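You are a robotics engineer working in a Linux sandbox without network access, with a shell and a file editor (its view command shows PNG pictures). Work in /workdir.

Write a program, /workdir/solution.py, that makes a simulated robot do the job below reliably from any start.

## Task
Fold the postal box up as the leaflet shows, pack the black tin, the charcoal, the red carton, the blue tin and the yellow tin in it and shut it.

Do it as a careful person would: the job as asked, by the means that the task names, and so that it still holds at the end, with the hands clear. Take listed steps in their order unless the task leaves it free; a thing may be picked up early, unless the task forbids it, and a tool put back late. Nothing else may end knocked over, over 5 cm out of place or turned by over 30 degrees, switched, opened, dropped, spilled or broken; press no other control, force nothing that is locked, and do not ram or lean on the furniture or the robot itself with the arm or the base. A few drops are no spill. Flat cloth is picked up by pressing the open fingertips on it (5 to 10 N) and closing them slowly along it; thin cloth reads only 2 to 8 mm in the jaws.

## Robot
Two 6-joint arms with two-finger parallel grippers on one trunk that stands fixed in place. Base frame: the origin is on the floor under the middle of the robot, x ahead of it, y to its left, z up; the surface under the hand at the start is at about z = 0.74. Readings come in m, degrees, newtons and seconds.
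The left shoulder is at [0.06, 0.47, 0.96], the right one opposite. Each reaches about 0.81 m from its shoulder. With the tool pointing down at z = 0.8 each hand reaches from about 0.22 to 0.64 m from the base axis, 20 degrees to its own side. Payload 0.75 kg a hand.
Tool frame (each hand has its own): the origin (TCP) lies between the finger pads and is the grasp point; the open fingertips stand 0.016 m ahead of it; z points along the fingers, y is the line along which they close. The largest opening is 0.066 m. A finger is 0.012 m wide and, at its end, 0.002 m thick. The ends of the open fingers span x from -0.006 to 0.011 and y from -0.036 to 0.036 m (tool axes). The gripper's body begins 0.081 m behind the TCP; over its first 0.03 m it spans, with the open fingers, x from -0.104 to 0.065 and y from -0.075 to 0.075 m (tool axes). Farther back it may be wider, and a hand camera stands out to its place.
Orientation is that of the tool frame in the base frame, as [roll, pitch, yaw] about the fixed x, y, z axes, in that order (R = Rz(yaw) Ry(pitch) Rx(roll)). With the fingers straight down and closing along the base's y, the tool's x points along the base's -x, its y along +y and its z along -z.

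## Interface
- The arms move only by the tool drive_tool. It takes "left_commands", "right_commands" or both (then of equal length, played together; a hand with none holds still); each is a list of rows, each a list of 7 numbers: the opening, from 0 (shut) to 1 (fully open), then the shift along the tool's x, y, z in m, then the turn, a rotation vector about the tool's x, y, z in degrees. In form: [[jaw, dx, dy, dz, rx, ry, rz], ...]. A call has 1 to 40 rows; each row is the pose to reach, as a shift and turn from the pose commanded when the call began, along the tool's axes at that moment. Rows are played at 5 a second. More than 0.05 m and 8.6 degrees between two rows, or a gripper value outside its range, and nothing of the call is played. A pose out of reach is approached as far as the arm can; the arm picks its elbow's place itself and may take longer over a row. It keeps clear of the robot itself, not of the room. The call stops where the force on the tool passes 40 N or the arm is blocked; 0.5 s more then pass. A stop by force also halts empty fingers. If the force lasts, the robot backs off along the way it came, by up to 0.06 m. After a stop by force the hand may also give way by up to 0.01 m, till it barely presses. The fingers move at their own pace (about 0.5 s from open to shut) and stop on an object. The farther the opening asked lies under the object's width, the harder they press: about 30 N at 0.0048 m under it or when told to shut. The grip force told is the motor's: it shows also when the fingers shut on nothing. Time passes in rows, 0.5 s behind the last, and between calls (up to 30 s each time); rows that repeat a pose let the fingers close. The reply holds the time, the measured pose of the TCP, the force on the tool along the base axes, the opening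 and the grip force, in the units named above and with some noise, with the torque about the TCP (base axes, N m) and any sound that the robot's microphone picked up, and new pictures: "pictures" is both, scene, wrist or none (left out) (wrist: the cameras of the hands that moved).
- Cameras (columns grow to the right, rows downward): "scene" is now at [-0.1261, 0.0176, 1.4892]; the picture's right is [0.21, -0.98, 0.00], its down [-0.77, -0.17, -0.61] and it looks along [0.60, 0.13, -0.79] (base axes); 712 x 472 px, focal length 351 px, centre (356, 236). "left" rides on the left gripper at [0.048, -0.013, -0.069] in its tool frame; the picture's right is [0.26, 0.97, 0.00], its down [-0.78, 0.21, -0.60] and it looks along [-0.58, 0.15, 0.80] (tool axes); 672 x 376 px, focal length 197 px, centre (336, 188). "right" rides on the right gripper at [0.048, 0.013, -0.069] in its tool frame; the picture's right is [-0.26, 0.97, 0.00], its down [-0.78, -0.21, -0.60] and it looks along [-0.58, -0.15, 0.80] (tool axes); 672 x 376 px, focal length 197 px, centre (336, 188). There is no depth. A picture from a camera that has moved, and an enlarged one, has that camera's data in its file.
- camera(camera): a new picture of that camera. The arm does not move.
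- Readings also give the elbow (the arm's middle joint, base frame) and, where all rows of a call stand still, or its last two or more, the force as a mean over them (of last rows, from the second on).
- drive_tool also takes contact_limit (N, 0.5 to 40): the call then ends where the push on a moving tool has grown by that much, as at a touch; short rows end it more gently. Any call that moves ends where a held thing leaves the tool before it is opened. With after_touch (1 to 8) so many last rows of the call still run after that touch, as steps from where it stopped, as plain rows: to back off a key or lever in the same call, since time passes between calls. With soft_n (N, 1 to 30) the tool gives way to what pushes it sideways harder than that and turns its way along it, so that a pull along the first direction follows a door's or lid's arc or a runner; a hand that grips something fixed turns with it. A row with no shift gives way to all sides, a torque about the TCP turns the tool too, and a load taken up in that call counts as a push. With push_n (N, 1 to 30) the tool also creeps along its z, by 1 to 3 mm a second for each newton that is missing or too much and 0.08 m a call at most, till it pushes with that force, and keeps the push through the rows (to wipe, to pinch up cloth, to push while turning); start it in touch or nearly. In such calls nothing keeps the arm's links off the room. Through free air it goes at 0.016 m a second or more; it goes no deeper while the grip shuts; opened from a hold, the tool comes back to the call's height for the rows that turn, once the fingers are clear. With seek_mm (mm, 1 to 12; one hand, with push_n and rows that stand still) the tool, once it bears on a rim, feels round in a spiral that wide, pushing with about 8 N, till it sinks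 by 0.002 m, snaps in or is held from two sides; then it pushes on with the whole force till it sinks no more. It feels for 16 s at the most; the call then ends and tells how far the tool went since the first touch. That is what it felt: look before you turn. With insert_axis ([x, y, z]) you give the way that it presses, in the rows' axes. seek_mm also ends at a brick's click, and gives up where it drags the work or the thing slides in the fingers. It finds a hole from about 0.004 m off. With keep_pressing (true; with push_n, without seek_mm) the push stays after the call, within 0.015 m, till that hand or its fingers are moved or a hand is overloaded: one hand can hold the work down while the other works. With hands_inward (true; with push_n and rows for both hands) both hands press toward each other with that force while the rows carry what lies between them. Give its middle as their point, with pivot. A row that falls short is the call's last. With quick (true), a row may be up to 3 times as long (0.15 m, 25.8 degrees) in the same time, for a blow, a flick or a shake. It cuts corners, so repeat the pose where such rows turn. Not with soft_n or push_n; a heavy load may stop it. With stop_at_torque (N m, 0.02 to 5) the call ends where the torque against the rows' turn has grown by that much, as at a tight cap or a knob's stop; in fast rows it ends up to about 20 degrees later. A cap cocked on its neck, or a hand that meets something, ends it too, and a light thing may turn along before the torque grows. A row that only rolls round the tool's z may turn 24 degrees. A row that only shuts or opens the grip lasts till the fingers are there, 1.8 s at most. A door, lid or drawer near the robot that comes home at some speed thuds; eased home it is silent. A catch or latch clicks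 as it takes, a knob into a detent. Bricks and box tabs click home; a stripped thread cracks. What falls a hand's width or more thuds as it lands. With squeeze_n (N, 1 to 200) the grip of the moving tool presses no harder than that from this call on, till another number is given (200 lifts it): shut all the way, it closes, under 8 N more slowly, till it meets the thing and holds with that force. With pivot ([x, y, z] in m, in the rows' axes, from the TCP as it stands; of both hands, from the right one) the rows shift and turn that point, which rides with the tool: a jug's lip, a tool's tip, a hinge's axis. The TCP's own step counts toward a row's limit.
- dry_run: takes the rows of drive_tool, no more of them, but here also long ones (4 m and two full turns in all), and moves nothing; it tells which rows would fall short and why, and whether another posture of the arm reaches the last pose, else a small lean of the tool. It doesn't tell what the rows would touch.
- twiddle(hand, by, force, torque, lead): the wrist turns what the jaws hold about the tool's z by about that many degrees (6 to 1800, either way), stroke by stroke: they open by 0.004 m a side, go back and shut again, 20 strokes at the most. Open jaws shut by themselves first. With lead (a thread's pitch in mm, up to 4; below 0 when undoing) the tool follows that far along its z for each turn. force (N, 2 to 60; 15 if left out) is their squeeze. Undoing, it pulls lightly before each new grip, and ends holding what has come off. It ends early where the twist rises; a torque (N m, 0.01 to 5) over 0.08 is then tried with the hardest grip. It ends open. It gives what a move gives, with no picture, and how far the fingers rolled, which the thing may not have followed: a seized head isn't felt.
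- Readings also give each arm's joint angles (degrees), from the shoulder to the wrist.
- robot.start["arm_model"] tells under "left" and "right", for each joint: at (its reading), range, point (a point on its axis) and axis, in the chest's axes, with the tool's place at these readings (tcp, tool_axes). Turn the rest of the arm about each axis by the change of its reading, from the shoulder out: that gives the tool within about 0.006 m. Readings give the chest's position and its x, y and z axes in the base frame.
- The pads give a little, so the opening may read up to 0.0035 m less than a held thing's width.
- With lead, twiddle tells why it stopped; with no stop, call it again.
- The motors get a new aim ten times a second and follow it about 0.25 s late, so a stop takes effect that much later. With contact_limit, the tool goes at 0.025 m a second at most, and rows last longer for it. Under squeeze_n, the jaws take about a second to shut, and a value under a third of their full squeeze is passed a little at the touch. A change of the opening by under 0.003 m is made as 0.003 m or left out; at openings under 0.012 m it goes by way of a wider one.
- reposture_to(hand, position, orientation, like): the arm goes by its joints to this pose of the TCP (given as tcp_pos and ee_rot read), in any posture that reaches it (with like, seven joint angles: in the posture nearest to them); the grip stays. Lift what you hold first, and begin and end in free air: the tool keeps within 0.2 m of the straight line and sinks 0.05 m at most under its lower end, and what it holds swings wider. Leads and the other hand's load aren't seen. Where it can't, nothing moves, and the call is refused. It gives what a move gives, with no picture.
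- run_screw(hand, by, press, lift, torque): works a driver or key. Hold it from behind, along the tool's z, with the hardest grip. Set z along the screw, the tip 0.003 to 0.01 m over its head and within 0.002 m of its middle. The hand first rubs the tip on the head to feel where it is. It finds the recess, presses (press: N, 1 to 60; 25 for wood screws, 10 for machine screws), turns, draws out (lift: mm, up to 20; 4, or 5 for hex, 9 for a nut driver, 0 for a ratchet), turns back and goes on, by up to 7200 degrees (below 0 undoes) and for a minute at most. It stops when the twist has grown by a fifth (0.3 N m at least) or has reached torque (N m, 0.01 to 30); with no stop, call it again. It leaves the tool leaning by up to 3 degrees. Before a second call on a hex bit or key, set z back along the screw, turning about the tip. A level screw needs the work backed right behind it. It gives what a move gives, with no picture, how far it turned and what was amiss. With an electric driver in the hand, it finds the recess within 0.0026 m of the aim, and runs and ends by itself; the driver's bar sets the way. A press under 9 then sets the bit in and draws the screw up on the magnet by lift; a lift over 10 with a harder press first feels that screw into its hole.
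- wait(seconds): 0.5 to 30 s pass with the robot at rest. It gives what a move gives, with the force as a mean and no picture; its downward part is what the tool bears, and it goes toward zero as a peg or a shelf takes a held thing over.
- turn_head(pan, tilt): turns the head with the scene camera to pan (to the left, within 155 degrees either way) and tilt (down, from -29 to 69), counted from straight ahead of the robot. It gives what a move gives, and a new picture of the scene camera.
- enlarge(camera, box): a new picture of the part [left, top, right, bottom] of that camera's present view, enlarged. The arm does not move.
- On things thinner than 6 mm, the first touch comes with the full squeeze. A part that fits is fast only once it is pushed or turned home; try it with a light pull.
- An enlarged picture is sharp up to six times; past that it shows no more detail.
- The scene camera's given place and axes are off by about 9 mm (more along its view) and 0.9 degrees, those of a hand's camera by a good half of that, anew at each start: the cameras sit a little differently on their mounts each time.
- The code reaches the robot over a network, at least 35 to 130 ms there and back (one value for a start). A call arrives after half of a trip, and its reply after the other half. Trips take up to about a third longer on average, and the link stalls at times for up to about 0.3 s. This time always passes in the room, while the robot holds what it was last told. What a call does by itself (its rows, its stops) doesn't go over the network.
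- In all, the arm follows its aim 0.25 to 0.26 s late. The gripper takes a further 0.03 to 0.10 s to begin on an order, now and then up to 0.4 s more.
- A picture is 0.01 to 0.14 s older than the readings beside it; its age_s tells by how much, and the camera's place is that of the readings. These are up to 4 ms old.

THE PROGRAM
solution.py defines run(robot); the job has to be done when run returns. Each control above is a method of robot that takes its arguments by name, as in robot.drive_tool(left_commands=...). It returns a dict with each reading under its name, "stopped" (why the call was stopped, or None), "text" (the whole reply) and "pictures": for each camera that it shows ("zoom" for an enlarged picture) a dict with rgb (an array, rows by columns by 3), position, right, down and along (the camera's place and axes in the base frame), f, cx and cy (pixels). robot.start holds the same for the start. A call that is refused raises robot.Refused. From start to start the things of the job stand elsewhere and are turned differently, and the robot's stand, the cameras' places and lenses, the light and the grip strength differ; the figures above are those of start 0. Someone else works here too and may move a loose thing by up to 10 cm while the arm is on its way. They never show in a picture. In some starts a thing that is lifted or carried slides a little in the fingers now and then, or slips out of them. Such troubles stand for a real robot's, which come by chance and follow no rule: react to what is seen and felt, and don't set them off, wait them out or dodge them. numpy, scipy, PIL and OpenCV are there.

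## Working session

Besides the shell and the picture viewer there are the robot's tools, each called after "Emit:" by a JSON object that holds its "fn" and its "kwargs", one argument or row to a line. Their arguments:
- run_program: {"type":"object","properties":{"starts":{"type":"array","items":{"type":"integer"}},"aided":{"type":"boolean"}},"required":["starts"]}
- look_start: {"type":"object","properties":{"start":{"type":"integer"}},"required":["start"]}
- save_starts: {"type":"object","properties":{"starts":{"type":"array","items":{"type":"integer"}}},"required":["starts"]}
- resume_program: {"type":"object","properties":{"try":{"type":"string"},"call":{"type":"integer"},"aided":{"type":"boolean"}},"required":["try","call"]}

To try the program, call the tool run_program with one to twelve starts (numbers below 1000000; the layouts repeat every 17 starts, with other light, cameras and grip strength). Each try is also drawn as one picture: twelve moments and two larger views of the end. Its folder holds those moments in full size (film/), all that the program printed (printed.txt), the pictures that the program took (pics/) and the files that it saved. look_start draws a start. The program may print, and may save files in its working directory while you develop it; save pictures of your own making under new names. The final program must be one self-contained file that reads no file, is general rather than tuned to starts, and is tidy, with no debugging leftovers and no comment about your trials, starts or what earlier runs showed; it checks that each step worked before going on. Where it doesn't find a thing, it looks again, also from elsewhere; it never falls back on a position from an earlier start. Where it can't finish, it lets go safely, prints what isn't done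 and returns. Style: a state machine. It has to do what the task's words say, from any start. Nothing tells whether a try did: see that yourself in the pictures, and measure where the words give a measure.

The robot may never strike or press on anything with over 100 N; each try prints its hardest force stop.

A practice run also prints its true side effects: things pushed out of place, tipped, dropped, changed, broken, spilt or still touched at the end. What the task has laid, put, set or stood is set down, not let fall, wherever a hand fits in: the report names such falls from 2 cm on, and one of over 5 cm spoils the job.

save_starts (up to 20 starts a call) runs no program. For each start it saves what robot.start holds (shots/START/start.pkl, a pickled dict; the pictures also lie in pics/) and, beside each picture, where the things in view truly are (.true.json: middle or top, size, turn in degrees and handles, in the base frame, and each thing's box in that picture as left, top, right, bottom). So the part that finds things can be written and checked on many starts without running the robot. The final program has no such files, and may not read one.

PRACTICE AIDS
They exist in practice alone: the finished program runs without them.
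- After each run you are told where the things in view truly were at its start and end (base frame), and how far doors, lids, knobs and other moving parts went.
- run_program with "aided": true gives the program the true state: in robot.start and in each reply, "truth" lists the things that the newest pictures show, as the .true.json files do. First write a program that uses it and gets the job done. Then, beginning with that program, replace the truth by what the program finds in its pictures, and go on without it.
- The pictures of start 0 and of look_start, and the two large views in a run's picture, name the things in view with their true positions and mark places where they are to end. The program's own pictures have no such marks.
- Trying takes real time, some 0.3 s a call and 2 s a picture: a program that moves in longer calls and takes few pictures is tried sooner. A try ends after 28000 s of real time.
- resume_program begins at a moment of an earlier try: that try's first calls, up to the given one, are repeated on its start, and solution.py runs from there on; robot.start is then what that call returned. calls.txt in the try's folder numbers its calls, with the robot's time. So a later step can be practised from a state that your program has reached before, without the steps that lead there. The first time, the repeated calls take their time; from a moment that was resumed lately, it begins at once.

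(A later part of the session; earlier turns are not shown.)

```bash
cd /workdir && cat src/c_*.py src/d_*.py
```

```text
# ------------------------------------------------------- the box as a model
# The blank's frame: origin under the middle of its floor, x toward the near side, y toward the lid.

CARD = 0.003
HALF_X, HALF_Y, WALL = 0.0965, 0.0815, 0.0467
EAR_Y, LID_X, LID_Y, FLAP_Y, TOP_Y, INNER_Y = 0.078, 0.092, 0.1294, 0.281, -0.1296, -0.1362
TABS = 0.032, 0.073
NEAR, FAR, FRONT, BACK = 1, -1, -1, 1


class Panel:
    """A convex piece of the blank. Its outline begins and ends on the crease that it hangs on."""

    def __init__(self, parent, outline):
        self.parent = parent
        self.outline = np.column_stack([outline, np.zeros(len(outline))])
        middle = self.outline.mean(axis=0)
        self.sides = list(zip(self.outline, np.roll(self.outline, -1, axis=0)))
        normals = [unit(np.cross(b - a, Z)) for a, b in self.sides]
        self.normals = np.array([n * np.sign(n @ (a - middle)) for n, a in zip(normals, self.outline)])
        self.pivot, self.axis = self.outline[0], np.cross(Z, self.normals[-1])

    def beyond(self, points):
        """How far each point lies outside the outline; below 0 inside."""
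        return (points @ self.normals.T - (self.outline * self.normals).sum(axis=1)).max(axis=1)


def make_panels():
    def both(*half):
        return [*half, *[(-x, y) for x, y in reversed(half)]]

    panels = {
        'floor': Panel(None, both((HALF_X, -HALF_Y), (HALF_X, HALF_Y))),
        'front': Panel('floor', both((0.0962, -HALF_Y), (0.0962, TOP_Y))),
        'top': Panel('front', both((0.0925, TOP_Y), (0.0925, INNER_Y))),
        'inner': Panel('top', both((0.0923, INNER_Y), (0.0898, -0.1803))),
        'back': Panel('floor', both((0.0955, HALF_Y), (0.0955, LID_Y))),
        'lid': Panel('back', both((LID_X, LID_Y), (LID_X, FLAP_Y))),
        'flap': Panel('lid', both((0.0868, FLAP_Y), (0.0753, 0.3208))),
    }
    for s in (NEAR, FAR):
        def half(*points):
            return [(s * x, y) for x, y in points]
        rim = HALF_X + WALL
        panels['side', s] = Panel('floor', half((HALF_X, -EAR_Y), (rim, -EAR_Y), (rim, EAR_Y), (HALF_X, EAR_Y)))
        for t, end in ((FRONT, 0.1366), (BACK, 0.1326)):
            panels['ear', s, t] = Panel(('side', s), half(
                (0.0988, t * EAR_Y), (0.0988, t * end), (0.1312, t * end), (0.1413, t * (end - 0.0196)),
                (0.1413, t * EAR_Y)))
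        panels['wing', s] = Panel('lid', half(
            (LID_X, 0.135), (0.0995, 0.1365), (0.1065, 0.1415), (0.1149, 0.150), (0.123, 0.1625), (0.1312, 0.1785),
            (0.1312, 0.2592), (LID_X, 0.2744)))
    return panels


PANELS = make_panels()


def make_rims(spacing=0.005):
    """Points along each panel's outline: place, outward normal, and the crease it lies on, if any."""
    rims = {}
    for name, panel in PANELS.items():
        rim = []
        for k, ((a, b), normal) in enumerate(zip(panel.sides, panel.normals)):
            crease = name if k == len(panel.sides) - 1 and panel.parent else None
            for other, child in PANELS.items():
                if child.parent == name and child.normals[-1] @ normal < -0.999:
                    crease = other
            n = max(1, round(np.linalg.norm(b - a) / spacing))
            rim += [(a + (b - a) * (i + 0.5) / n, normal, crease) for i in range(n)]
        rims[name] = [r for r in rim if not (name == 'inner' and TABS[0] < abs(r[0][0]) < TABS[1] and r[2] is None)]
    for s in (NEAR, FAR):
        for x in s * np.arange(TABS[0] + 0.006, TABS[1] - 0.005, spacing):
            rims['floor'] += [(np.array([x, -0.0766, 0]), Y, None), (np.array([x, -0.0722, 0]), -Y, None)]
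    return {name: (np.array([r[0] for r in rim]), np.array([r[1] for r in rim]), [r[2] for r in rim])
            for name, rim in rims.items()}


RIMS = make_rims()


class Thing:
    """Something on the table, described by named values: its place, its turn and, for the box, its creases."""

    def __init__(self, values):
        self.values = v = {'z': TABLE, 'roll': 0.0, **values}
        self.centre = np.array([v['x'], v['y'], v['z']])
        self.R = turn(Z, v['yaw']) @ turn(X, v['roll'])
        self.x, self.y = self.R[:, 0], self.R[:, 1]

    def __getitem__(self, name):
        return self.values[name]

    def __call__(self, x, y, z=0.0):
        return self.centre + self.R @ (x, y, z)

    def but(self, values):
        return type(self)({**self.values, **values})

    def local(self, points):
        return (points - self.centre) @ self.R

    def frame(self, name):
        return self.R, self.centre

    def place(self, name, points):
        R, p = self.frame(name)
        return points @ R.T + p


class Box(Thing):
    """Where the blank lies and how far each of its creases is folded."""

    def __init__(self, values):
        super().__init__({**dict.fromkeys(PANELS, 0.0), **values})
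        self.frames = {}

    def frame(self, name):
        """Turn and shift that take a panel's middle plane from the flat blank to the room."""
        if name not in self.frames:
            panel = PANELS[name]
            if panel.parent is None:
                self.frames[name] = self.R, self(0, 0, CARD / 2)
            else:
                R, p = self.frame(panel.parent)
                fold = turn(panel.axis, self[name])
                self.frames[name] = R @ fold, p + R @ (panel.pivot - fold @ panel.pivot)
        return self.frames[name]

    def on(self, name, x, y, z=0.0):
        """Where a point of the flat blank is now."""
        R, p = self.frame(name)
        return p + R @ (x, y, z)

    def holds(self, good):
        x, y, _ = self.local(good.centre)
        return abs(x) < HALF_X and abs(y) < HALF_Y

    def pieces(self):
        return [self.place(name, panel.outline) for name, panel in PANELS.items()]

    def distance(self, points, names=PANELS):
        """Roughly how far each point is from the nearest of these panels."""
        gaps = []
        for name in names:
            panel, (R, p) = PANELS[name], self.frame(name)
            local = (points - p) @ R
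            gaps.append(np.hypot(np.maximum(panel.beyond(local), 0), local[:, 2]))
        return np.min(gaps, axis=0) - CARD / 2

    def hides(self, points, eye, skip):
        """Which of the points lie behind a panel as seen from the eye."""
        hidden = np.zeros(len(points), bool)
        for name, panel in PANELS.items():
            if name != skip:
                R, p = self.frame(name)
                local, e = (points - p) @ R, (eye - p) @ R
                through = (local[:, 2] * e[2] < 0) & (np.abs(local[:, 2]) > 0.001)
                if through.any():
                    q = local[through]
                    hidden[through] |= panel.beyond(q + (e - q) * (q[:, 2] / (q[:, 2] - e[2]))[:, None]) < 0.002
        return hidden

    def edges(self, eye):
        """The points on the panels' outlines that are in view, on the face turned to the eye."""
        found = {}
        for name, (points, normals, creases) in RIMS.items():
            R, p = self.frame(name)
            points = points + Z * CARD / 2 * np.sign((eye - p) @ R[:, 2])
            keep = np.array([c is None or abs(self[c]) > 40 for c in creases])
            keep &= ~self.hides(self.place(name, points), eye, name)
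            if keep.any():
                found[name] = points[keep], normals[keep]
        return found


# Size across, along and up; place in the box; and the test that its colour passes.
Kind = namedtuple('Kind', 'size slot colour')
GOODS = {
    'black tin': Kind((0.046, 0.072, 0.020), (0.001, 0.030), lambda r, g, b: (r < 66) & (g < 1.08 * r) & (r < 1.55 * g)),
    'charcoal': Kind((0.030, 0.085, 0.020), (-0.055, 0.025), lambda r, g, b: (g > 1.12 * r) & (g > 1.1 * b)),
    'red carton': Kind((0.026, 0.078, 0.018), (0.055, 0.028), lambda r, g, b: (r > 1.75 * g) & (r > 40)),
    'blue tin': Kind((0.04, 0.04, 0.021), (-0.008, -0.039), lambda r, g, b: (b > 1.2 * r) & (b > 1.2 * g)),
    'yellow tin': Kind((0.04, 0.04, 0.021), (0.047, -0.039),
                       lambda r, g, b: (1.93 * g > b + r + 12) & (r > g) & (g > 1.42 * b)),
}
BOARD = 0.748


class Good(Thing):
    """One of the things to be packed; its y axis runs along it."""

    def __init__(self, values):
        super().__init__(values)
        self.name = values['name']
        self.kind = GOODS[self.name]
        self.width, self.length, self.height = self.kind.size
        self.round = self.width == self.length

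    def rim(self):
        """Points round its foot, and the outward normals there."""
        if self.round:
            normals = np.array([turn(Z, a) @ X for a in range(0, 360, 10)])
            return normals * self.width / 2, normals
        half = np.array([self.width, self.length, 0]) / 2
        rim = [((n + t * np.cross(Z, n)) * half, n) for n in (X, Y, -X, -Y) for t in np.linspace(-0.85, 0.85, 10)]
        return np.array(rim).transpose(1, 0, 2)

    def pieces(self):
        foot = self.rim()[0] if self.round else np.array([(x * self.width / 2, y * self.length / 2, 0)
                                                          for x in (-1, 1) for y in (-1, 1)])
        return [self.place(self.name, np.vstack([foot, foot + self.height * Z]))]

    def edges(self, eye):
        """The outline against what lies round it. A round tin's wall mirrors the ground, so its lid has to do."""
        points, normals = self.rim()
        facing = normals @ unit(self.local(eye) * (1, 1, 0))
        if self.round:
            return {self.name: (points[facing < 0.3] + self.height * Z, normals[facing < 0.3])}
        return {self.name: (points + np.outer(facing < 0, self.height * Z), normals)}

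    def distance(self, points):
        x, y, z = self.local(points).T
        beside = (np.hypot(x, y) - self.width / 2 if self.round else
                  np.maximum(np.abs(x) - self.width / 2, np.abs(y) - self.length / 2))
        return np.maximum(beside, z - self.height)

# ------------------------------------------------------------------- seeing

GREY, BRIGHT = 128, 165
CARD_ON_TABLE = np.array([1.48, 1.27, 0.98])


class View:
    """A picture with its camera. R holds the picture's right, its down and the way it looks.

    Colours are scaled so that the table, given as `grey`, comes out a neutral GREY.
    `mask` marks the stuff that is looked for, card at first; `clear` marks what is not the robot.
    """

    def __init__(self, picture, grey=GREY, eye=None, R=None):
        self.eye = np.array(picture['position'], float) if eye is None else eye
        self.R = camera_axes(picture) if R is None else R
        self.f, self.middle = picture['f'], np.array([picture['cx'], picture['cy']]) - 0.5
        self.rgb = (np.asarray(picture['rgb']) * (GREY / np.asarray(grey))).astype(np.float32)
        self.smooth = cv2.GaussianBlur(self.rgb, (0, 0), 0.7)
        r, g, b = cv2.split(self.smooth + 6)
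        warm = (r > 1.2 * b) & (r > 1.03 * g) & (r < 1.45 * g) & (g > 1.08 * b)
        dark = (r < 0.3 * BRIGHT).astype(np.uint8)
        robot = cv2.dilate(cv2.morphologyEx(dark, cv2.MORPH_OPEN, np.ones((7, 7), np.uint8)), np.ones((5, 5), np.uint8))
        self.mask = (warm & (robot == 0)).astype(np.float32)
        self.clear = self.free = 1 - robot.astype(np.float32)

    def looking_for(self, colour):
        view = copy.copy(self)
        mask = cv2.morphologyEx(colour(*cv2.split(self.smooth + 6)).astype(np.uint8), cv2.MORPH_CLOSE, np.ones((3, 3)))
        for contour in cv2.findContours(mask, cv2.RETR_EXTERNAL, cv2.CHAIN_APPROX_SIMPLE)[0]:
            if cv2.minEnclosingCircle(contour)[1] < 0.06 * self.f:
                cv2.fillConvexPoly(mask, cv2.convexHull(contour), 1)
        view.mask = mask.astype(np.float32)
        view.clear, view.free = 1 - view.mask, np.ones_like(view.mask)
        return view

    def seen_from(self, eye, R):
        view = copy.copy(self)
        view.eye, view.R = eye, R
        return view

    def project(self, points):
        d = (points - self.eye) @ self.R
        return self.middle + self.f * d[..., :2] / np.maximum(d[..., 2:], 0.01)

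    def on_level(self, pixels, z):
        """Where the rays through these pixels meet a level plane."""
        d = (np.asarray(pixels, float) - self.middle) / self.f
        d = np.concatenate([d, np.ones_like(d[..., :1])], axis=-1) @ self.R.T
        return self.eye + d * (z - self.eye[2]) / d[..., 2:]

    def sample(self, image, pixels):
        u, v = np.moveaxis(pixels.astype(np.float32), -1, 0)
        return cv2.remap(image, u, v, cv2.INTER_LINEAR)

    def edge_profiles(self, box, edges, reach):
        """For each outline point: its pixel, the normal there, and how much the colour steps along that normal."""
        points = np.vstack([box.place(name, p) for name, (p, n) in edges.items()])
        normals = np.vstack([n @ box.frame(name)[0].T for name, (p, n) in edges.items()])
        tangents = np.vstack([np.cross(n, Z) @ box.frame(name)[0].T for name, (p, n) in edges.items()])
        uv = self.project(points)
        along = self.project(points + 0.0012 * tangents) - uv
        across = along[:, ::-1] * (1, -1) / (np.linalg.norm(along, axis=1, keepdims=True) + 1e-9)
        across *= np.sign(((self.project(points + 0.001 * normals) - uv) * across).sum(axis=1, keepdims=True) + 1e-9)
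        line = uv[:, None] + across[:, None] * np.arange(-reach - 3, reach + 4)[:, None]
        colour = sum(self.sample(self.smooth, line + k * along[:, None]) for k in (-1, 0, 1)) / 3
        change = colour[:, 4:-2] - colour[:, 2:-4]
        step = np.hypot(0.6 * change[..., 1], 1.2 * (change[..., 0] - 1.2 * change[..., 2])) / BRIGHT
        inside = self.sample(self.mask, line)[:, :-6] * self.sample(self.clear, line)[:, 6:]
        in_picture = ((line > 1) & (line < np.array(self.rgb.shape[1::-1]) - 2)).all(axis=2)
        return uv, across, step * inside * in_picture[:, :-6] * in_picture[:, 6:]

    def match(self, box, edges, reach):
        """The nearest strong edge to each outline point: its pixel, its normal and how far to trust it."""
        uv, across, step = self.edge_profiles(box, edges, reach + 1)
        offsets = np.arange(-reach - 1, reach + 2)
        peak = (step >= np.roll(step, 1, axis=1)) & (step >= np.roll(step, -1, axis=1))
        k = (np.sqrt(step) * peak * np.exp(-(offsets / (1.3 * reach)) ** 2))[:, 1:-1].argmax(axis=1) + 1
        a, b, c = (step[np.arange(len(k)), k + i] for i in (-1, 0, 1))
        found = offsets[k] + np.clip((c - a) / (2 * (2 * b - a - c) + 1e-6), -0.5, 0.5)
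        return uv + across * found[:, None], across, np.clip((b - 0.04) / 0.08, 0, 1)

    def agreement(self, box):
        """The share of the outline that lies on an edge, of the part that the robot doesn't hide."""
        edges = box.edges(self.eye)
        if not edges:
            return 0.0
        uv, _, step = self.edge_profiles(box, edges, 1)
        return np.clip((step.max(axis=1) - 0.04) / 0.08, 0, 1).sum() / (self.sample(self.free, uv[None]).sum() + 5)

    def outline(self, box, edges):
        return self.project(np.vstack([box.place(name, p) for name, (p, n) in edges.items()]))


def align(scene_for, x, spread, reaches):
    """Fit parameters so that outlines fall on the pictures' edges.

    scene_for(x) gives the box and the views; spread is how far each parameter may stray.
    Returns the parameters and the share of the outline that lies on an edge.
    """
    x0, x, spread = np.array(x, float), np.array(x, float), np.array(spread, float)
    share = 0.0
    for reach in reaches:
        box, views = scene_for(x)
        edges = [box.edges(view.eye) for view in views]
        target, across, trust = (np.concatenate(m) for m in
                                 zip(*(view.match(box, e, reach) for view, e in zip(views, edges))))

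        def misses(x):
            box, views = scene_for(x)
            return ((np.vstack([view.outline(box, e) for view, e in zip(views, edges)]) - target) * across).sum(axis=1)

        r = misses(x)
        J = np.column_stack([(misses(x + 0.01 * spread * d) - r) / 0.01 for d in np.eye(len(x))])
        d = np.zeros(len(x))
        for scale in np.maximum(reach * np.array([0.6, 0.4, 0.25, 0.2, 0.15]), 0.6):
            w = trust / (1 + ((r + J @ d) / scale) ** 2) ** 2 / (3 * scale) ** 2
            d = np.linalg.solve(J.T @ (w[:, None] * J) + np.eye(len(x)), -J.T @ (w * r) - (x - x0) / spread)
        x = x + d * spread
        share = (trust * (np.abs(r + J @ d) < 1.2)).mean()
    return x, share


GRID = 0.004
GRID_X, GRID_Y = np.arange(0.10, 0.85, GRID), np.arange(-0.80, 0.50, GRID)


def plan_of(view, image, z=TABLE):
    """An image of the view as seen from straight above; rows run along x, columns along y."""
    x, y = np.meshgrid(GRID_X, GRID_Y, indexing='ij')
    return view.sample(image, view.project(np.stack([x, y, np.full_like(x, z)], axis=-1)))


def table_colour(picture):
    """The colour of the table in a wide picture: the least warm of what covers much of it."""
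    view = View(picture)
    colours = plan_of(view, view.smooth)[np.ix_((GRID_X > 0.3) & (GRID_X < 0.52), (GRID_Y > -0.5) & (GRID_Y < 0.3))]
    colours = colours[(colours.min(axis=2) > 55) & (colours.max(axis=2) < 245)]
    ranked = colours[np.argsort(colours[:, 0] / colours[:, 2])]
    return np.median(ranked[len(ranked) // 20:len(ranked) // 4], axis=0) if len(ranked) > 100 else GREY


def card_colour(pictures, box):
    """The colour of the flat blank in close pictures of it."""
    spots = np.array([[box(x, y) for x in np.linspace(-0.07, 0.07, 10) for y in np.linspace(-0.14, 0.26, 30)]])
    colours = np.vstack([view.sample(view.smooth, view.project(spots))[0] for view in map(View, pictures)])
    return np.median(colours[colours.min(axis=1) > 55], axis=0)


def shadow(thing, eye, corner, shape):
    """Mask of the table's cells that a thing hides from the eye, in a grid that begins at this corner."""
    mask = np.zeros(shape, np.uint8)
    for points in thing.pieces():
        rays = points - eye
        cells = ((eye + rays * (TABLE - eye[2]) / rays[:, 2:])[:, :2] - corner) / GRID
        cv2.fillConvexPoly(mask, cv2.convexHull(np.round(cells[:, ::-1] * 16).astype(np.int32)), 1, shift=4)
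    return mask


def find(view, thing, yaws, range_=9.0):
    """How well the best patch of a thing's colour and shape fits, and the thing there. Far patches count less."""
    half, margin = (90, 13) if isinstance(thing, Box) else (22, 7)
    plan, best = cv2.copyMakeBorder(plan_of(view, view.mask), *[half] * 4, cv2.BORDER_CONSTANT), (-1, thing)
    where = 1 / (1 + (np.hypot(GRID_X[:, None] - thing['x'], GRID_Y - thing['y']) / range_) ** 2)
    for yaw in yaws:
        shape = shadow(thing.but({'yaw': yaw}), view.eye, thing.centre[:2] - half * GRID, (2 * half + 1,) * 2)
        ring = cv2.dilate(shape, np.ones((margin, margin), np.uint8)) - shape
        pattern = (shape / shape.sum() - 0.8 * ring / ring.sum()).astype(np.float32)
        _, score, _, (j, i) = cv2.minMaxLoc(cv2.matchTemplate(plan, pattern, cv2.TM_CCORR) * where)
        if score > best[0]:
            best = score, thing.but({'x': GRID_X[i], 'y': GRID_Y[j], 'yaw': yaw})
    return best


class Table:
    """The table's near edge and a map of how high the things on it may stand, made while the blank is flat."""

    LOW, HIGH, LEAFLET_SLOPE, PLATE_HIDES = 0.03, 0.055, 5, 0.244

    def __init__(self, view, blank, goods):
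        plan = plan_of(view, view.smooth) + 4
        r, g, b = cv2.split(np.log(plan / GREY))
        borders = cv2.Canny(np.clip(110 * np.log(plan / BRIGHT) + 200, 0, 255).astype(np.uint8), 35, 60, L2gradient=True)
        plain = (-0.35 < r - b) & (r - b < 0.21) & (np.abs(r - g) < 0.13) & (g > -1) & (borders == 0)
        plain = cv2.morphologyEx(plain.astype(np.uint8), cv2.MORPH_OPEN, np.ones((3, 3), np.uint8))
        plain |= cv2.dilate(shadow(blank, view.eye, (GRID_X[0], GRID_Y[0]), plain.shape), np.ones((5, 5), np.uint8))
        plain[GRID_X < self.PLATE_HIDES] = 0
        _, parts, sizes, _ = cv2.connectedComponentsWithStats(plain, connectivity=4)
        wide = (sizes[:, cv2.CC_STAT_AREA] > 800) & (GRID_X[sizes[:, cv2.CC_STAT_TOP]] < 0.45)
        free = (wide[parts] & (parts > 0)).astype(np.uint8)
        ahead = free[:, (GRID_Y > -0.45) & (GRID_Y < 0.2) & free.any(axis=0)]
        self.edge = np.median(GRID_X[ahead.argmax(axis=0)]) - GRID
        free = cv2.morphologyEx(free, cv2.MORPH_CLOSE, np.ones((3, 3), np.uint8), iterations=2)
        free[GRID_X < self.edge + 0.015] = 1
        self.apart, depth = (GRID * cv2.distanceTransform(m, cv2.DIST_L2, 5) for m in (free, 1 - free))
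        self.height = np.full(free.shape, self.HIGH)
        for good in goods:
            self.height[np.hypot(GRID_X[:, None] - good['x'], GRID_Y - good['y']) < 0.14] = self.LOW
        behind = GRID_X > max(good['x'] for good in goods) + 0.055
        self.height[behind] = np.clip(self.LEAFLET_SLOPE * depth[behind], self.HIGH, 0.31)

    @staticmethod
    def cells(points):
        return tuple(np.clip(np.round((points[..., k] - axis[0]) / GRID).astype(int), 0, len(axis) - 1)
                     for k, axis in enumerate((GRID_X, GRID_Y)))

    def gap(self, points, picking=False):
        """How far each point is from what stands on the table; for picking, the goods' board is left out."""
        apart, height = self.apart[self.cells(points)], self.height[self.cells(points)]
        above = np.where(picking & (height == self.LOW), 1.0, points[:, 2] - TABLE - height)
        return np.where(apart > 0, np.maximum(apart - GRID / 2, above), above)


class Likeness:
    """Scores how well a box, drawn at half size, explains a view's outline and its sharp edges."""

    def __init__(self, view):
        self.view = view
        self.card = cv2.resize(view.mask, None, fx=0.5, fy=0.5, interpolation=cv2.INTER_AREA)
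        small = cv2.resize(view.smooth, None, fx=0.5, fy=0.5, interpolation=cv2.INTER_AREA)
        shade = np.clip(110 * np.log((small + 15) / BRIGHT) + 200, 0, 255).astype(np.uint8)
        self.edges = (cv2.Canny(shade, 55, 90, L2gradient=True) > 0) & (cv2.dilate(self.card, np.ones((3, 3))) > 0.5)
        rows, columns = np.indices(self.card.shape, np.float32)
        self.rays = np.dstack([(2 * np.dstack([columns, rows]) + 0.5 - view.middle) / view.f, np.ones_like(rows)])

    def draw(self, box):
        """Which panel each pixel shows, counted from 1."""
        view, size = self.view, np.array(self.card.shape[::-1])
        labels, nearest = np.zeros(self.card.shape, np.uint8), np.full(self.card.shape, 9.0)
        for label, (name, panel) in enumerate(PANELS.items(), 1):
            R, p = box.frame(name)
            corners = box.place(name, np.vstack([panel.outline + Z * CARD / 2, panel.outline - Z * CARD / 2]))
            uv, depths = (view.project(corners) - 0.5) / 2, (corners - view.eye) @ view.R[:, 2]
            low, high = (np.clip(v, 0, size).astype(int) for v in (uv.min(axis=0), uv.max(axis=0) + 2))
            if (high > low).all():
                part = np.s_[low[1]:high[1], low[0]:high[0]]
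                mask = np.zeros_like(labels[part])
                cv2.fillConvexPoly(mask, cv2.convexHull(np.round((uv - low) * 16).astype(np.int32)), 1, shift=4)
                depth = (p - view.eye) @ R[:, 2] / (self.rays[part] @ (view.R.T @ R[:, 2]) + 1e-9)
                depth = np.clip(depth, depths.min(), depths.max())
                shown = (mask > 0) & (depth < nearest[part])
                labels[part][shown], nearest[part][shown] = label, depth[shown]
        return labels

    def __call__(self, box):
        labels = self.draw(box)
        borders = cv2.morphologyEx(labels, cv2.MORPH_GRADIENT, np.ones((2, 2), np.uint8)) > 0
        near = cv2.morphologyEx(labels, cv2.MORPH_GRADIENT, np.ones((4, 4), np.uint8)) > 0
        return (self.edges & near).sum() - 0.25 * borders.sum() - 0.15 * np.abs((labels > 0) - self.card).sum()


def best_angles(view, box, ranges):
    """The box with the creases named in ranges at the angles that look most like the view."""
    likeness, scores = Likeness(view), {}
    low, high = np.array(list(ranges.values()), float).T
    expected = np.clip([box[name] for name in ranges], low, high)

    def score(angles):
        key = tuple(np.round(angles, 1))
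        if key not in scores:
            scores[key] = likeness(box.but(dict(zip(ranges, key)))) - 0.05 * np.abs(angles - expected).sum()
        return scores[key]

    def climb(angles):
        moves = [np.array(m) for m in itertools.product((0, -1, 1), repeat=len(angles)) if np.abs(m).sum() <= 2]
        for size in (8, 4, 4, 2, 2, 1):
            angles = max((np.clip(angles + size * m, low, high) for m in moves), key=score)
        return angles

    count = min(30, round(150 ** (1 / len(ranges))))
    grid = sorted(itertools.product(*np.linspace(low, high, count).T), key=lambda a: -score(np.array(a)))
    return box.but(dict(zip(ranges, max((climb(np.array(a)) for a in [expected, *grid[:3]]), key=score))))


def fit_box(views, box, spreads, reaches):
    """The box with the values named in spreads fitted to the views, and the share of its outline that fits."""
    def scene_for(x):
        return box.but(dict(zip(spreads, x))), views
    x, share = align(scene_for, [box[name] for name in spreads], list(spreads.values()), reaches)
    return scene_for(x)[0], share


def fit_camera(view, box, reaches):
    """The view with its camera moved to where the box looks as it does in the picture."""
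    def scene_for(x):
        return box, [view.seen_from(view.eye + x[:3], from_rotvec(x[3:]) @ view.R)]
    return scene_for(align(scene_for, np.zeros(6), [0.012] * 3 + [1] * 3, reaches)[0])[1][0]


def fit_arm(arm, shots, box, loose):
    """The arm's errors from pictures of the flat blank, as (joints, picture); loose lets the blank move too."""
    grey = card_colour([picture for _, picture in shots], box) / CARD_ON_TABLE
    views = [View(picture, grey) for _, picture in shots]
    n = len(arm.errors)

    def scene_for(x):
        return (box.but(dict(zip(('x', 'y', 'yaw'), x[n:]))),
                [view.seen_from(*arm.camera_pose(q, picture, x[:n])) for view, (q, picture) in zip(views, shots)])

    start = [*np.zeros(n), box['x'], box['y'], box['yaw']]
    spread = [*arm.ERROR_SPREAD, *np.array([0.02, 0.02, 1.0]) * (1 if loose else 1e-3)]
    x, _ = align(scene_for, start, spread, (45, 35, 28, 20, 14, 10, 7, 5, 3, 2, 2))
    box, views = scene_for(x)
    return x[:n], box, [view.agreement(box) for view in views]
```

```bash
cd /workdir && cat src/e_*.py src/f_*.py src/g_*.py
```

```text
class Sight:
    """The head's camera, set right by the flat blank, and the tracking of the box with it."""

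    def __init__(self, rig):
        self.rig, self.pose, self.grey, self.whole = rig, (None, None), GREY, None

    def turn_to(self, pan, tilt):
        picture = self.rig.call('turn_head', pan=pan, tilt=tilt)['pictures']['scene']
        self.pose, self.grey = (None, None), table_colour(picture)
        self.whole = View(picture, self.grey)

    def wide(self):
        return View(self.rig.call('camera', camera='scene')['pictures']['scene'], self.grey, *self.pose)

    def close_up(self, points, margin):
        """An enlarged view that holds these points."""
        whole = self.whole if self.pose[0] is None else self.whole.seen_from(*self.pose)
        uv = whole.project(points)
        size = np.array(whole.rgb.shape[1::-1])
        half = size * min(0.5, ((np.ptp(uv, axis=0) / 2 + margin) / size).max())
        middle = np.clip((uv.min(axis=0) + uv.max(axis=0)) / 2, half, size - half)
        reply = self.rig.call('enlarge', camera='scene', box=[int(v) for v in (*(middle - half), *(middle + half))])
        return View(reply['pictures']['zoom'], self.grey, *self.pose)

    def view_of(self, *boxes):
        return self.close_up(np.vstack([box.place(name, PANELS[name].outline) for box in boxes for name in PANELS]), 14)

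    def read_box(self, view, box, loose):
        """Fit the box to a view; loose gives the range of each crease that may have turned."""
        lying = {'x': 0.02, 'y': 0.02, 'yaw': 5}
        box, _ = fit_box([view], box, lying, (20, 14, 9, 6, 4, 3))
        if loose:
            box = best_angles(view, box, loose)
        folded = [name for name in PANELS if name in loose or abs(box[name]) > 3]
        return fit_box([view], box, {**lying, **dict.fromkeys(folded, 2)}, (5, 4, 3, 2, 2))[0]

    def best_reading(self, guesses, loose):
        """The box as it best explains a close view, from several guesses; and the share of its outline that fits."""
        least = {name: low for name, (low, _) in loose.items()}
        view = self.view_of(*guesses, guesses[0].but(least))
        found = max((self.read_box(view, guess, loose) for guess in guesses), key=Likeness(view))
        return view.agreement(found), found

    def survey(self, guesses, loose):
        """Find the box again, starting from how it may be."""
        fit, found = self.best_reading(guesses, loose)
        if fit < 0.55:
            wide = self.wide()
            moved = [find(wide, guess, guess['yaw'] + np.arange(-60, 61, 4))[1] for guess in guesses]
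            fit, found = max((fit, found), self.best_reading(moved, loose), key=lambda reading: reading[0])
        if fit < 0.45:
            raise Setback('lost sight of the box')
        self.rig.box = found
        return found

    def read_good(self, view, good, span):
        """The good in a view, at most about `span` from where it is expected; None if it is not to be seen."""
        view = view.looking_for(good.kind.colour)
        for _ in range(3):
            _, found = find(view, good, [good['yaw']] if good.round else good['yaw'] + np.arange(-90, 90, 10), span)
            level = self.rig.level_under(found)
            found = found.but(dict(zip('xyz', view.eye + (found.centre - view.eye) * (level - view.eye[2])
                                       / (found['z'] - view.eye[2]))))
            found, _ = fit_box([view], found, {'x': 0.01, 'y': 0.01, 'yaw': 8}, (8, 5, 3, 2, 2))
            if view.agreement(found) > 0.33:
                return found
            cv2.fillConvexPoly(view.mask, cv2.convexHull(view.project(found.pieces()[0]).astype(np.int32)), 0)
        return None

    def view_round(self, centre, span):
        return self.close_up(centre + span * np.array([X + Y, X - Y, -X + Y, -X - Y]), 0)

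    def find_good(self, good):
        """Look for a good where it was, then farther and farther round."""
        for span in (0.12, 0.22, 0.4):
            found = self.read_good(self.view_round(good.centre, span), good, 1.5 * span)
            if found is not None:
                self.rig.goods[good.name] = found
                return found
        raise Setback(f'the {good.name} is not to be seen')

    def map_table(self):
        """Find the goods, the ones of a rare colour first, and all else that stands round the flat blank."""
        rig, wide = self.rig, self.wide()
        middle = next(iter(rig.goods.values()), None) or max(
            (find(wide.looking_for(GOODS[name].colour), Good({'name': name, 'x': 0.42, 'y': 0.12, 'yaw': 180}),
                  range(90, 270, 10), 0.6) for name in ('charcoal', 'red carton')), key=lambda pair: pair[0])[1]
        view = self.view_round(middle.centre, 0.22)
        for name in GOODS:
            good = Good({'name': name, 'x': middle['x'], 'y': middle['y'], 'z': BOARD, 'yaw': 180})
            rig.goods[name] = self.read_good(view, good, 0.35) or self.find_good(good)
        rig.table = Table(wide, rig.box, rig.goods.values())

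    def set_by(self, view, box):
        view = fit_camera(view, box, (30, 22, 16, 12, 8, 5, 3, 2, 2, 2))
        self.pose, self.rig.box = (view.eye, view.R), box

    def find_blank(self):
        flat = Box({'x': 0.4, 'y': -0.15, 'yaw': 0})
        for pan, tilt in ((-8, 55), (-25, 50), (10, 50)):
            self.turn_to(pan, tilt)
            score, box = find(self.whole, flat, range(0, 360, 4))
            if score > 0.45:
                view = self.view_of(box)
                box, _ = fit_box([view], box, {'x': 0.02, 'y': 0.02, 'yaw': 5}, (20, 14, 10, 8))
                self.set_by(view, box)
                return self.survey([box], {})
        raise Setback('found no flat box')

    def calibration_ways(self, arm, box, count):
        """Varied poses from which the hand's camera looks at the blank."""
        picture = self.rig.call('camera', camera=arm.hand)['pictures'][arm.hand]
        gaze = arm.read()[1].T @ picture['along']
        dice, ways = np.random.default_rng(0), []
        span, aim = ((-0.15, 0.2), box(0, 0.03)) if arm.hand == 'right' else ((-0.36, 0.05), box(0, -0.08))
        for _ in range(20000):
            spot = box(*dice.uniform((-0.14, span[0], 0.06), (0.14, span[1], 0.13)))
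            heading, side = (turn(Z, a) @ X for a in dice.uniform(0, 360, 2))
            way = tip_way(spot, turn(side, dice.uniform(0, 45)) @ tool_axes(heading), OPEN)
            ray = way.R @ gaze
            if (ray[2] < -0.6 and np.linalg.norm(spot - ray * (spot[2] + 0.06 - TABLE) / ray[2] - aim) < 0.14
                    and self.rig.room(way.p + HAND_POINTS @ way.R.T).min() > 0.03 and arm.strain([way], np.eye(3)) < -4):
                ways.append(way)
                if len(ways) == count:
                    break
        return sorted(ways, key=lambda way: arm.joints_for(way, None, np.eye(3))[5])

    def calibrate(self, arm, count):
        """Learn from the flat blank how far an arm is from its readings. The right arm also sets the head's camera."""
        box, shots, first = self.rig.box, [], arm is self.rig.right
        for way in self.calibration_ways(arm, box, count):
            with suppress(Setback):
                arm.jump(way, flip=np.eye(3))
                self.rig.call('wait', seconds=0.5)
                picture = self.rig.call('camera', camera=arm.hand)['pictures'][arm.hand]
                shots.append((arm.joints, picture))
        arm.park()
        view = self.view_of(box)
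        if len(shots) < 6 or np.linalg.norm(self.read_box(view, box, {}).centre - box.centre) > 0.002:
            raise Setback('the box was moved while the arm was being measured')
        errors, box, agreements = fit_arm(arm, shots, box, first)
        print('agree', np.round(agreements, 2))  # dev
        if np.median(agreements) < 0.6:
            raise Setback(f'the {arm.hand} hand\'s pictures do not agree')
        arm.errors = errors
        if first:
            self.set_by(view, box)


# ---------------------------------------------------------------- the sides
# A flat side offers no hold. One finger pins it beside its back ear while the other bows that ear up;
# the raised ear is a handle to bend the side up a little; then the side can be pinched and folded over.

EAR_LENGTH = 0.0546
PIN_FORCE = 22
EAR_LIFT_PITCHES = 0, -8, -14, -20, -26
WRENCH_PITCHES = 0, 10, 20, 30
PINCH_POSES = [(lean, pitch) for lean in (25, 20) for pitch in (0, 10, 20, 30, 40)]


def ear_lift_way(box, s, pitch, lean, opening=OPEN, force=0, ask=None, pin=None):
    """The front finger on the side next to its back ear, the other one beyond that ear's end."""
    pin = box(s * 0.123, EAR_Y + EAR_LENGTH - 0.0615, CARD) if pin is None else pin
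    return tip_way(pin, tool_axes(-box.y, lean, pitch), opening, 1, -force * Z, ask)


def ear_lift_ways(box, s, pitch):
    return [shifted(ear_lift_way(box, s, pitch, -5), 0.04 * Z), ear_lift_way(box, s, pitch, 5, force=PIN_FORCE),
            shifted(ear_lift_way(box, s, pitch, -49, 0.056, PIN_FORCE), -0.01 * box.y)]


def plan_lift(s, rig, box):
    return s, rig.right.first_that_fits(lambda a: ear_lift_ways(box, s, a), EAR_LIFT_PITCHES)


def lift_ear(rig, s, pitch):
    arm, box = rig.right, rig.box
    top, *rest = ear_lift_ways(box, s, pitch)
    arm.jump(top, rest, camera=box.x)
    arm.move(top, shifted(ear_lift_way(box, s, pitch, -4), 0.008 * Z), step=0.015)
    pin = arm.land(1)
    show(arm, 'landed %s' % ((pin - box(s * 0.123, EAR_Y + EAR_LENGTH - 0.0615, CARD)) @ box.R * 1000).round(1))
    level = math.degrees(math.asin((CARD - 0.0004) / OPEN))

    def way(lean, opening=OPEN, force=PIN_FORCE, ask=None):
        return ear_lift_way(box, s, pitch, lean, opening, force, ask, pin)

    arm.move(way(-3, force=8), way(-1, force=14), way(1, force=20), way(level), way(level))
    show(arm, 'level %s' % ((arm.tip(-1) - pin) @ box.R * 1000).round(1))
    arm.move(*[way(level, w, ask=0.03) for w in (0.064, 0.063, 0.062, 0.062, 0.062, 0.062)], squeeze_n=9)
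    show(arm, 'closed')
    gap = arm.opening + 0.0015 - EAR_LENGTH
    if not 0.003 < gap < 0.012:
        raise Setback('the finger missed the end of the ear')

    def raised(angle, opening=None, force=PIN_FORCE, ask=0.03):
        along, up = gap + EAR_LENGTH * cos(angle), EAR_LENGTH * sin(angle)
        return way(level - 1 - math.degrees(math.atan2(up, along)), opening or math.hypot(along, up), force, ask)

    arm.move(*[raised(a) for a in steps(0, 24, 3)])
    arm.move(*[raised(a) for a in steps(24, 58, 4)], *[raised(58)] * 22)
    show(arm, 'up')
    arm.move(raised(58, force=10), *[shifted(raised(58, w, 0, OPEN), 0.004 * Z) for w in (0.062, OPEN, OPEN)])
    arm.move(*[shifted(raised(a, OPEN, 0, OPEN), h * Z) for a, h in
               ((45, 0.004), (30, 0.005), (20, 0.008), (12, 0.014), (6, 0.025), (0, 0.06))], squeeze_n=200)


def wrench_way(box, s, pitch, angle, ask=0.01):
    """The raised back ear held by its two edges, and turned with the side about the side's crease."""
    ear, inward = box['ear', s, BACK], -s * box.x
    height = max(0.0075, CARD / 2 + 0.033 * sin(ear) - 0.010)
    grip = np.array([s * 0.1198, EAR_Y + 0.033 * cos(ear) - 0.008 * np.tan(np.radians(pitch)), height])
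    hinge = box(s * HALF_X, grip[1], CARD / 2)
    fold = turn(np.cross(Z, inward), angle)
    return tip_way(hinge + fold @ (box(*grip) - hinge), tool_axes(inward, -angle, s * pitch), 0.043, ask=ask)


def wrench_ways(box, s, pitch):
    return [shifted(wrench_way(box, s, pitch, box['side', s], OPEN), 0.06 * Z),
            wrench_way(box, s, pitch, box['side', s]), wrench_way(box, s, pitch, 58)]


def take_ear(arm, box, s, pitch, then):
    top, low, _ = wrench_ways(box, s, pitch)
    arm.jump(top, [low, *then])
    arm.move(top, low._replace(opening=OPEN), step=0.02)
    arm.grip(low.opening, 6)
    show(arm, 'ear gripped')
    if not 0.036 < arm.opening < 0.046:
        raise Setback('the fingers missed the ear')


def leave_ear(arm):
    arm.grip(0.054)
    arm.shift(-0.07 * arm.way.R[:, 2])


def plan_wrench(s, rig, box):
    return s, rig.right.first_that_fits(lambda a: wrench_ways(box, s, a), WRENCH_PITCHES)


def wrench_side(rig, s, pitch):
    arm, box = rig.right, rig.box
    ways = [wrench_way(box, s, pitch, a) for a in steps(box['side', s], 60, 4)]
    take_ear(arm, box, s, pitch, ways[-2:-1])
    arm.move(*ways, *ways[-1:] * 30)
    show(arm, 'wrenched')
    arm.move(*[wrench_way(box, s, pitch, a) for a in steps(60, 33, 6)])
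    leave_ear(arm)


def wall_way(box, s, angle, pitch, y=0.03, height=0.016, opening=0.0, force=0):
    """The side between the fingers while it stands at this angle."""
    inward = -s * box.x
    fold = turn(np.cross(Z, inward), angle - 90)
    return tip_way(box(s * HALF_X, y, CARD / 2) + fold @ Z * height, fold @ tool_axes(inward, 0, s * pitch), opening,
                   force=-force * Z)


def pinch_ways(box, s, lean, pitch):
    """The outer finger goes in under the leaning side; then the jaws close while they rise with its rim."""
    inward, start = -s * box.x, box['side', s]
    R = tool_axes(inward, lean, s * pitch)
    down = unit(R[:, 2] - box.y * (R[:, 2] @ box.y))

    def rim(angle):
        return box(s * (HALF_X + WALL * cos(angle) + CARD / 2 * sin(angle)), 0.03, CARD / 2 + WALL * sin(angle))

    def way(angle, depth, slack):
        gap = reach * np.tan(np.radians(max(0, 90 - lean - angle))) + CARD
        return tip_way(rim(angle) + down * depth - inward * slack / 2, R, gap + slack, -1, ask=gap + slack - CARD * (slack < 0.003))

    reach = min(0.031, (rim(start)[2] - TABLE - 0.004) / cos(lean))
    return ([way(start, d, slack) for d, slack in ((-0.03, 0.022), (0, 0.018), (reach, 0.014), (reach, 0.014),
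                                                   (reach, 0.014), (reach, 0.008), (reach, 0.004))]
            + [way(a, reach, 0) for a in (start, *steps(start, 90 - lean, 2.5))])


def overfold_way(box, s, angle, pitch, height=0.016):
    """A raised back ear stands on the back wall like a foot till the side leans far enough to flatten it."""
    foot = EAR_LENGTH * sin(max(0, box['ear', s, BACK])) * np.interp(angle, (90, 126, 144), (0, 0.6, 0))
    return shifted(wall_way(box, s, angle, pitch, height=height, force=np.interp(angle, (126, 144), (0, 4))), foot * Z)


def fold_side_ways(box, s, far, lean, pitch):
    return pinch_ways(box, s, min(lean, 90 - box['side', s]), pitch) + [overfold_way(box, s, a, pitch) for a in (90, far)]


def plan_side(s, rig, box):
    """A side that lies low can only be pinched near its rim, which is enough to raise it for a second, deep pinch."""
    far = 145 if box['side', s] > 42 else 98
    return s, far, *rig.right.first_that_fits(lambda a: fold_side_ways(box, s, far, *a), PINCH_POSES)


def fold_side(rig, s, far, lean, pitch):
    arm, box = rig.right, rig.box
    ways = fold_side_ways(box, s, far, lean, pitch)
    arm.jump(ways[0], ways[1:], camera=box.y)
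    arm.move(*ways[:7], step=0.015)
    show(arm, 'deep')
    arm.move(*ways[7:-2])
    arm.grip(0, 4)
    show(arm, 'pinched')
    if arm.opening < 0.0008:
        raise Setback('the fingers missed the side')
    start = max(90 - lean, box['side', s])
    height = max(0.016, (arm.tip()[2] - TABLE - CARD / 2) / sin(start))
    arm.move(*[overfold_way(box, s, a, pitch, height) for a in steps(start, far, 2.5)])
    rig.call('wait', seconds=7)
    show(arm, 'held')
    arm.move(*[wall_way(box, s, a, pitch, height=height) for a in steps(far, max(0.6 * far, start), 6)])
    arm.grip(0.024)
    arm.shift(0.03 * Z - 0.04 * arm.way.R[:, 2])


def hold_way(box, s, y, pitch, opening=0.0, rise=0.0, force=0):
    """A standing side between the fingers."""
    way = wall_way(box, s, box['side', s], pitch, y, 0.018, opening, force)
    return shifted(way, -rise * way.R[:, 2])


def take_side(arm, box, s, y, pitch, then=(), beside=None):
    top, low = (hold_way(box, s, y, pitch, 0.03, rise) for rise in (0.065, 0))
    arm.jump(top, [low, *then], flip=arm.best_flip([top, low, *then], beside=beside))
    arm.move(top, low, low, low, step=0.02)
    arm.grip(0, 4)
    if arm.opening < 0.0008:
        raise Setback('the fingers missed the side')


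def leave_side(arm):
    arm.move(arm.way._replace(wrench=NO_WRENCH))
    arm.grip(0.024)
    arm.shift(-0.07 * arm.way.R[:, 2])


# ----------------------------------------------------------------- the ears
# The left hand holds the blank down while the right one pinches an ear and twists it in.

def anchor_ways(box, x, heading, lean):
    """The shut fingers on the flat inner wall; they lean along the box, turned toward its far side by the heading."""
    spot = box(x, -0.164, CARD)
    R = tool_axes(turn(Z, heading) @ box.y, lean)
    return [tip_way(spot + 0.07 * Z, R, 0), tip_way(spot + 0.009 * Z, R, 0), tip_way(spot, R, 0, force=-12 * Z)]


def anchor(arm, ways, flip):
    top, low, down = ways
    arm.jump(top, [low, down], flip=flip)
    arm.move(top, top, low, step=0.02)
    arm.land()
    arm.press(down.wrench[:3])


def lift_anchor(arm):
    arm.move(arm.way._replace(wrench=NO_WRENCH))
    arm.shift(0.08 * Z)


def ear_way(box, s, t, angle, pitch, side=85, opening=0.0, rise=0.0):
    """An ear between the fingers while it is turned in by this angle.

    The side is kept leaning out a little, or else a front ear's corner would catch in the floor's slot.
    """
    upright = turn(np.cross(Z, -s * box.x), side - 90)
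    twist = turn(upright @ Z, s * t * angle) @ upright
    R = twist @ tool_axes(-s * box.x, 0, -s * t * pitch)
    spot = box(s * HALF_X, t * EAR_Y, CARD / 2) + twist @ (t * 0.031 * box.y + 0.027 * Z)
    return tip_way(spot - rise * R[:, 2], R, opening)


def ear_ways(box, s, t, pitch):
    start = box['ear', s, t]
    return ([ear_way(box, s, t, start, pitch, min(85, box['side', s]), 0.03, rise) for rise in (0.05, 0)]
            + [ear_way(box, s, t, a, pitch) for a in steps(start, EAR_TWIST, 36)])


EAR_PITCHES = 0, 7, 14
EAR_TWIST = 142


def plan_ear(s, t, rig, box):
    """The left hand's waypoints and flip, and the right hand's pitch."""
    pitches = [pitch for pitch in EAR_PITCHES if rig.right.can(ear_ways(box, s, t, pitch))]
    if not pitches:
        raise Setback('an ear is out of reach')
    places = (-s * 0.072,) if t == FRONT else (0.03, -0.03)
    for x, heading, lean, flip in itertools.product(places, (-15, 0, 25), (35, 28, 42), FLIPS):
        ways = anchor_ways(box, x, heading, lean)
        if rig.left.strain(ways, flip) <= 0:
            beside = rig.left.body_along(ways[2:], flip)
            for pitch in pitches:
                if rig.right.can(ear_ways(box, s, t, pitch), beside):
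                    return s, t, ways, flip, pitch
    raise Setback('no room for both hands at an ear')


def fold_ear(rig, s, t, ways, flip, pitch):
    arm, box = rig.right, rig.box
    anchor(rig.left, ways, flip)
    top, low, *rest = ear_ways(box, s, t, pitch)
    arm.jump(top, [low, *rest])
    arm.move(top, low, low, low, step=0.02)
    arm.grip(0, 4)
    if arm.opening < 0.0008:
        raise Setback('the fingers missed the ear')
    arm.move(*[ear_way(box, s, t, a, pitch) for a in steps(box['ear', s, t], EAR_TWIST, 6)])
    rig.call('wait', seconds=6)
    show(arm, 'twisted')
    arm.move(*[ear_way(box, s, t, a, pitch) for a in steps(EAR_TWIST, 86, 6)])
    arm.grip(0.02)
    arm.shift(0.06 * Z)
    lift_anchor(rig.left)
```

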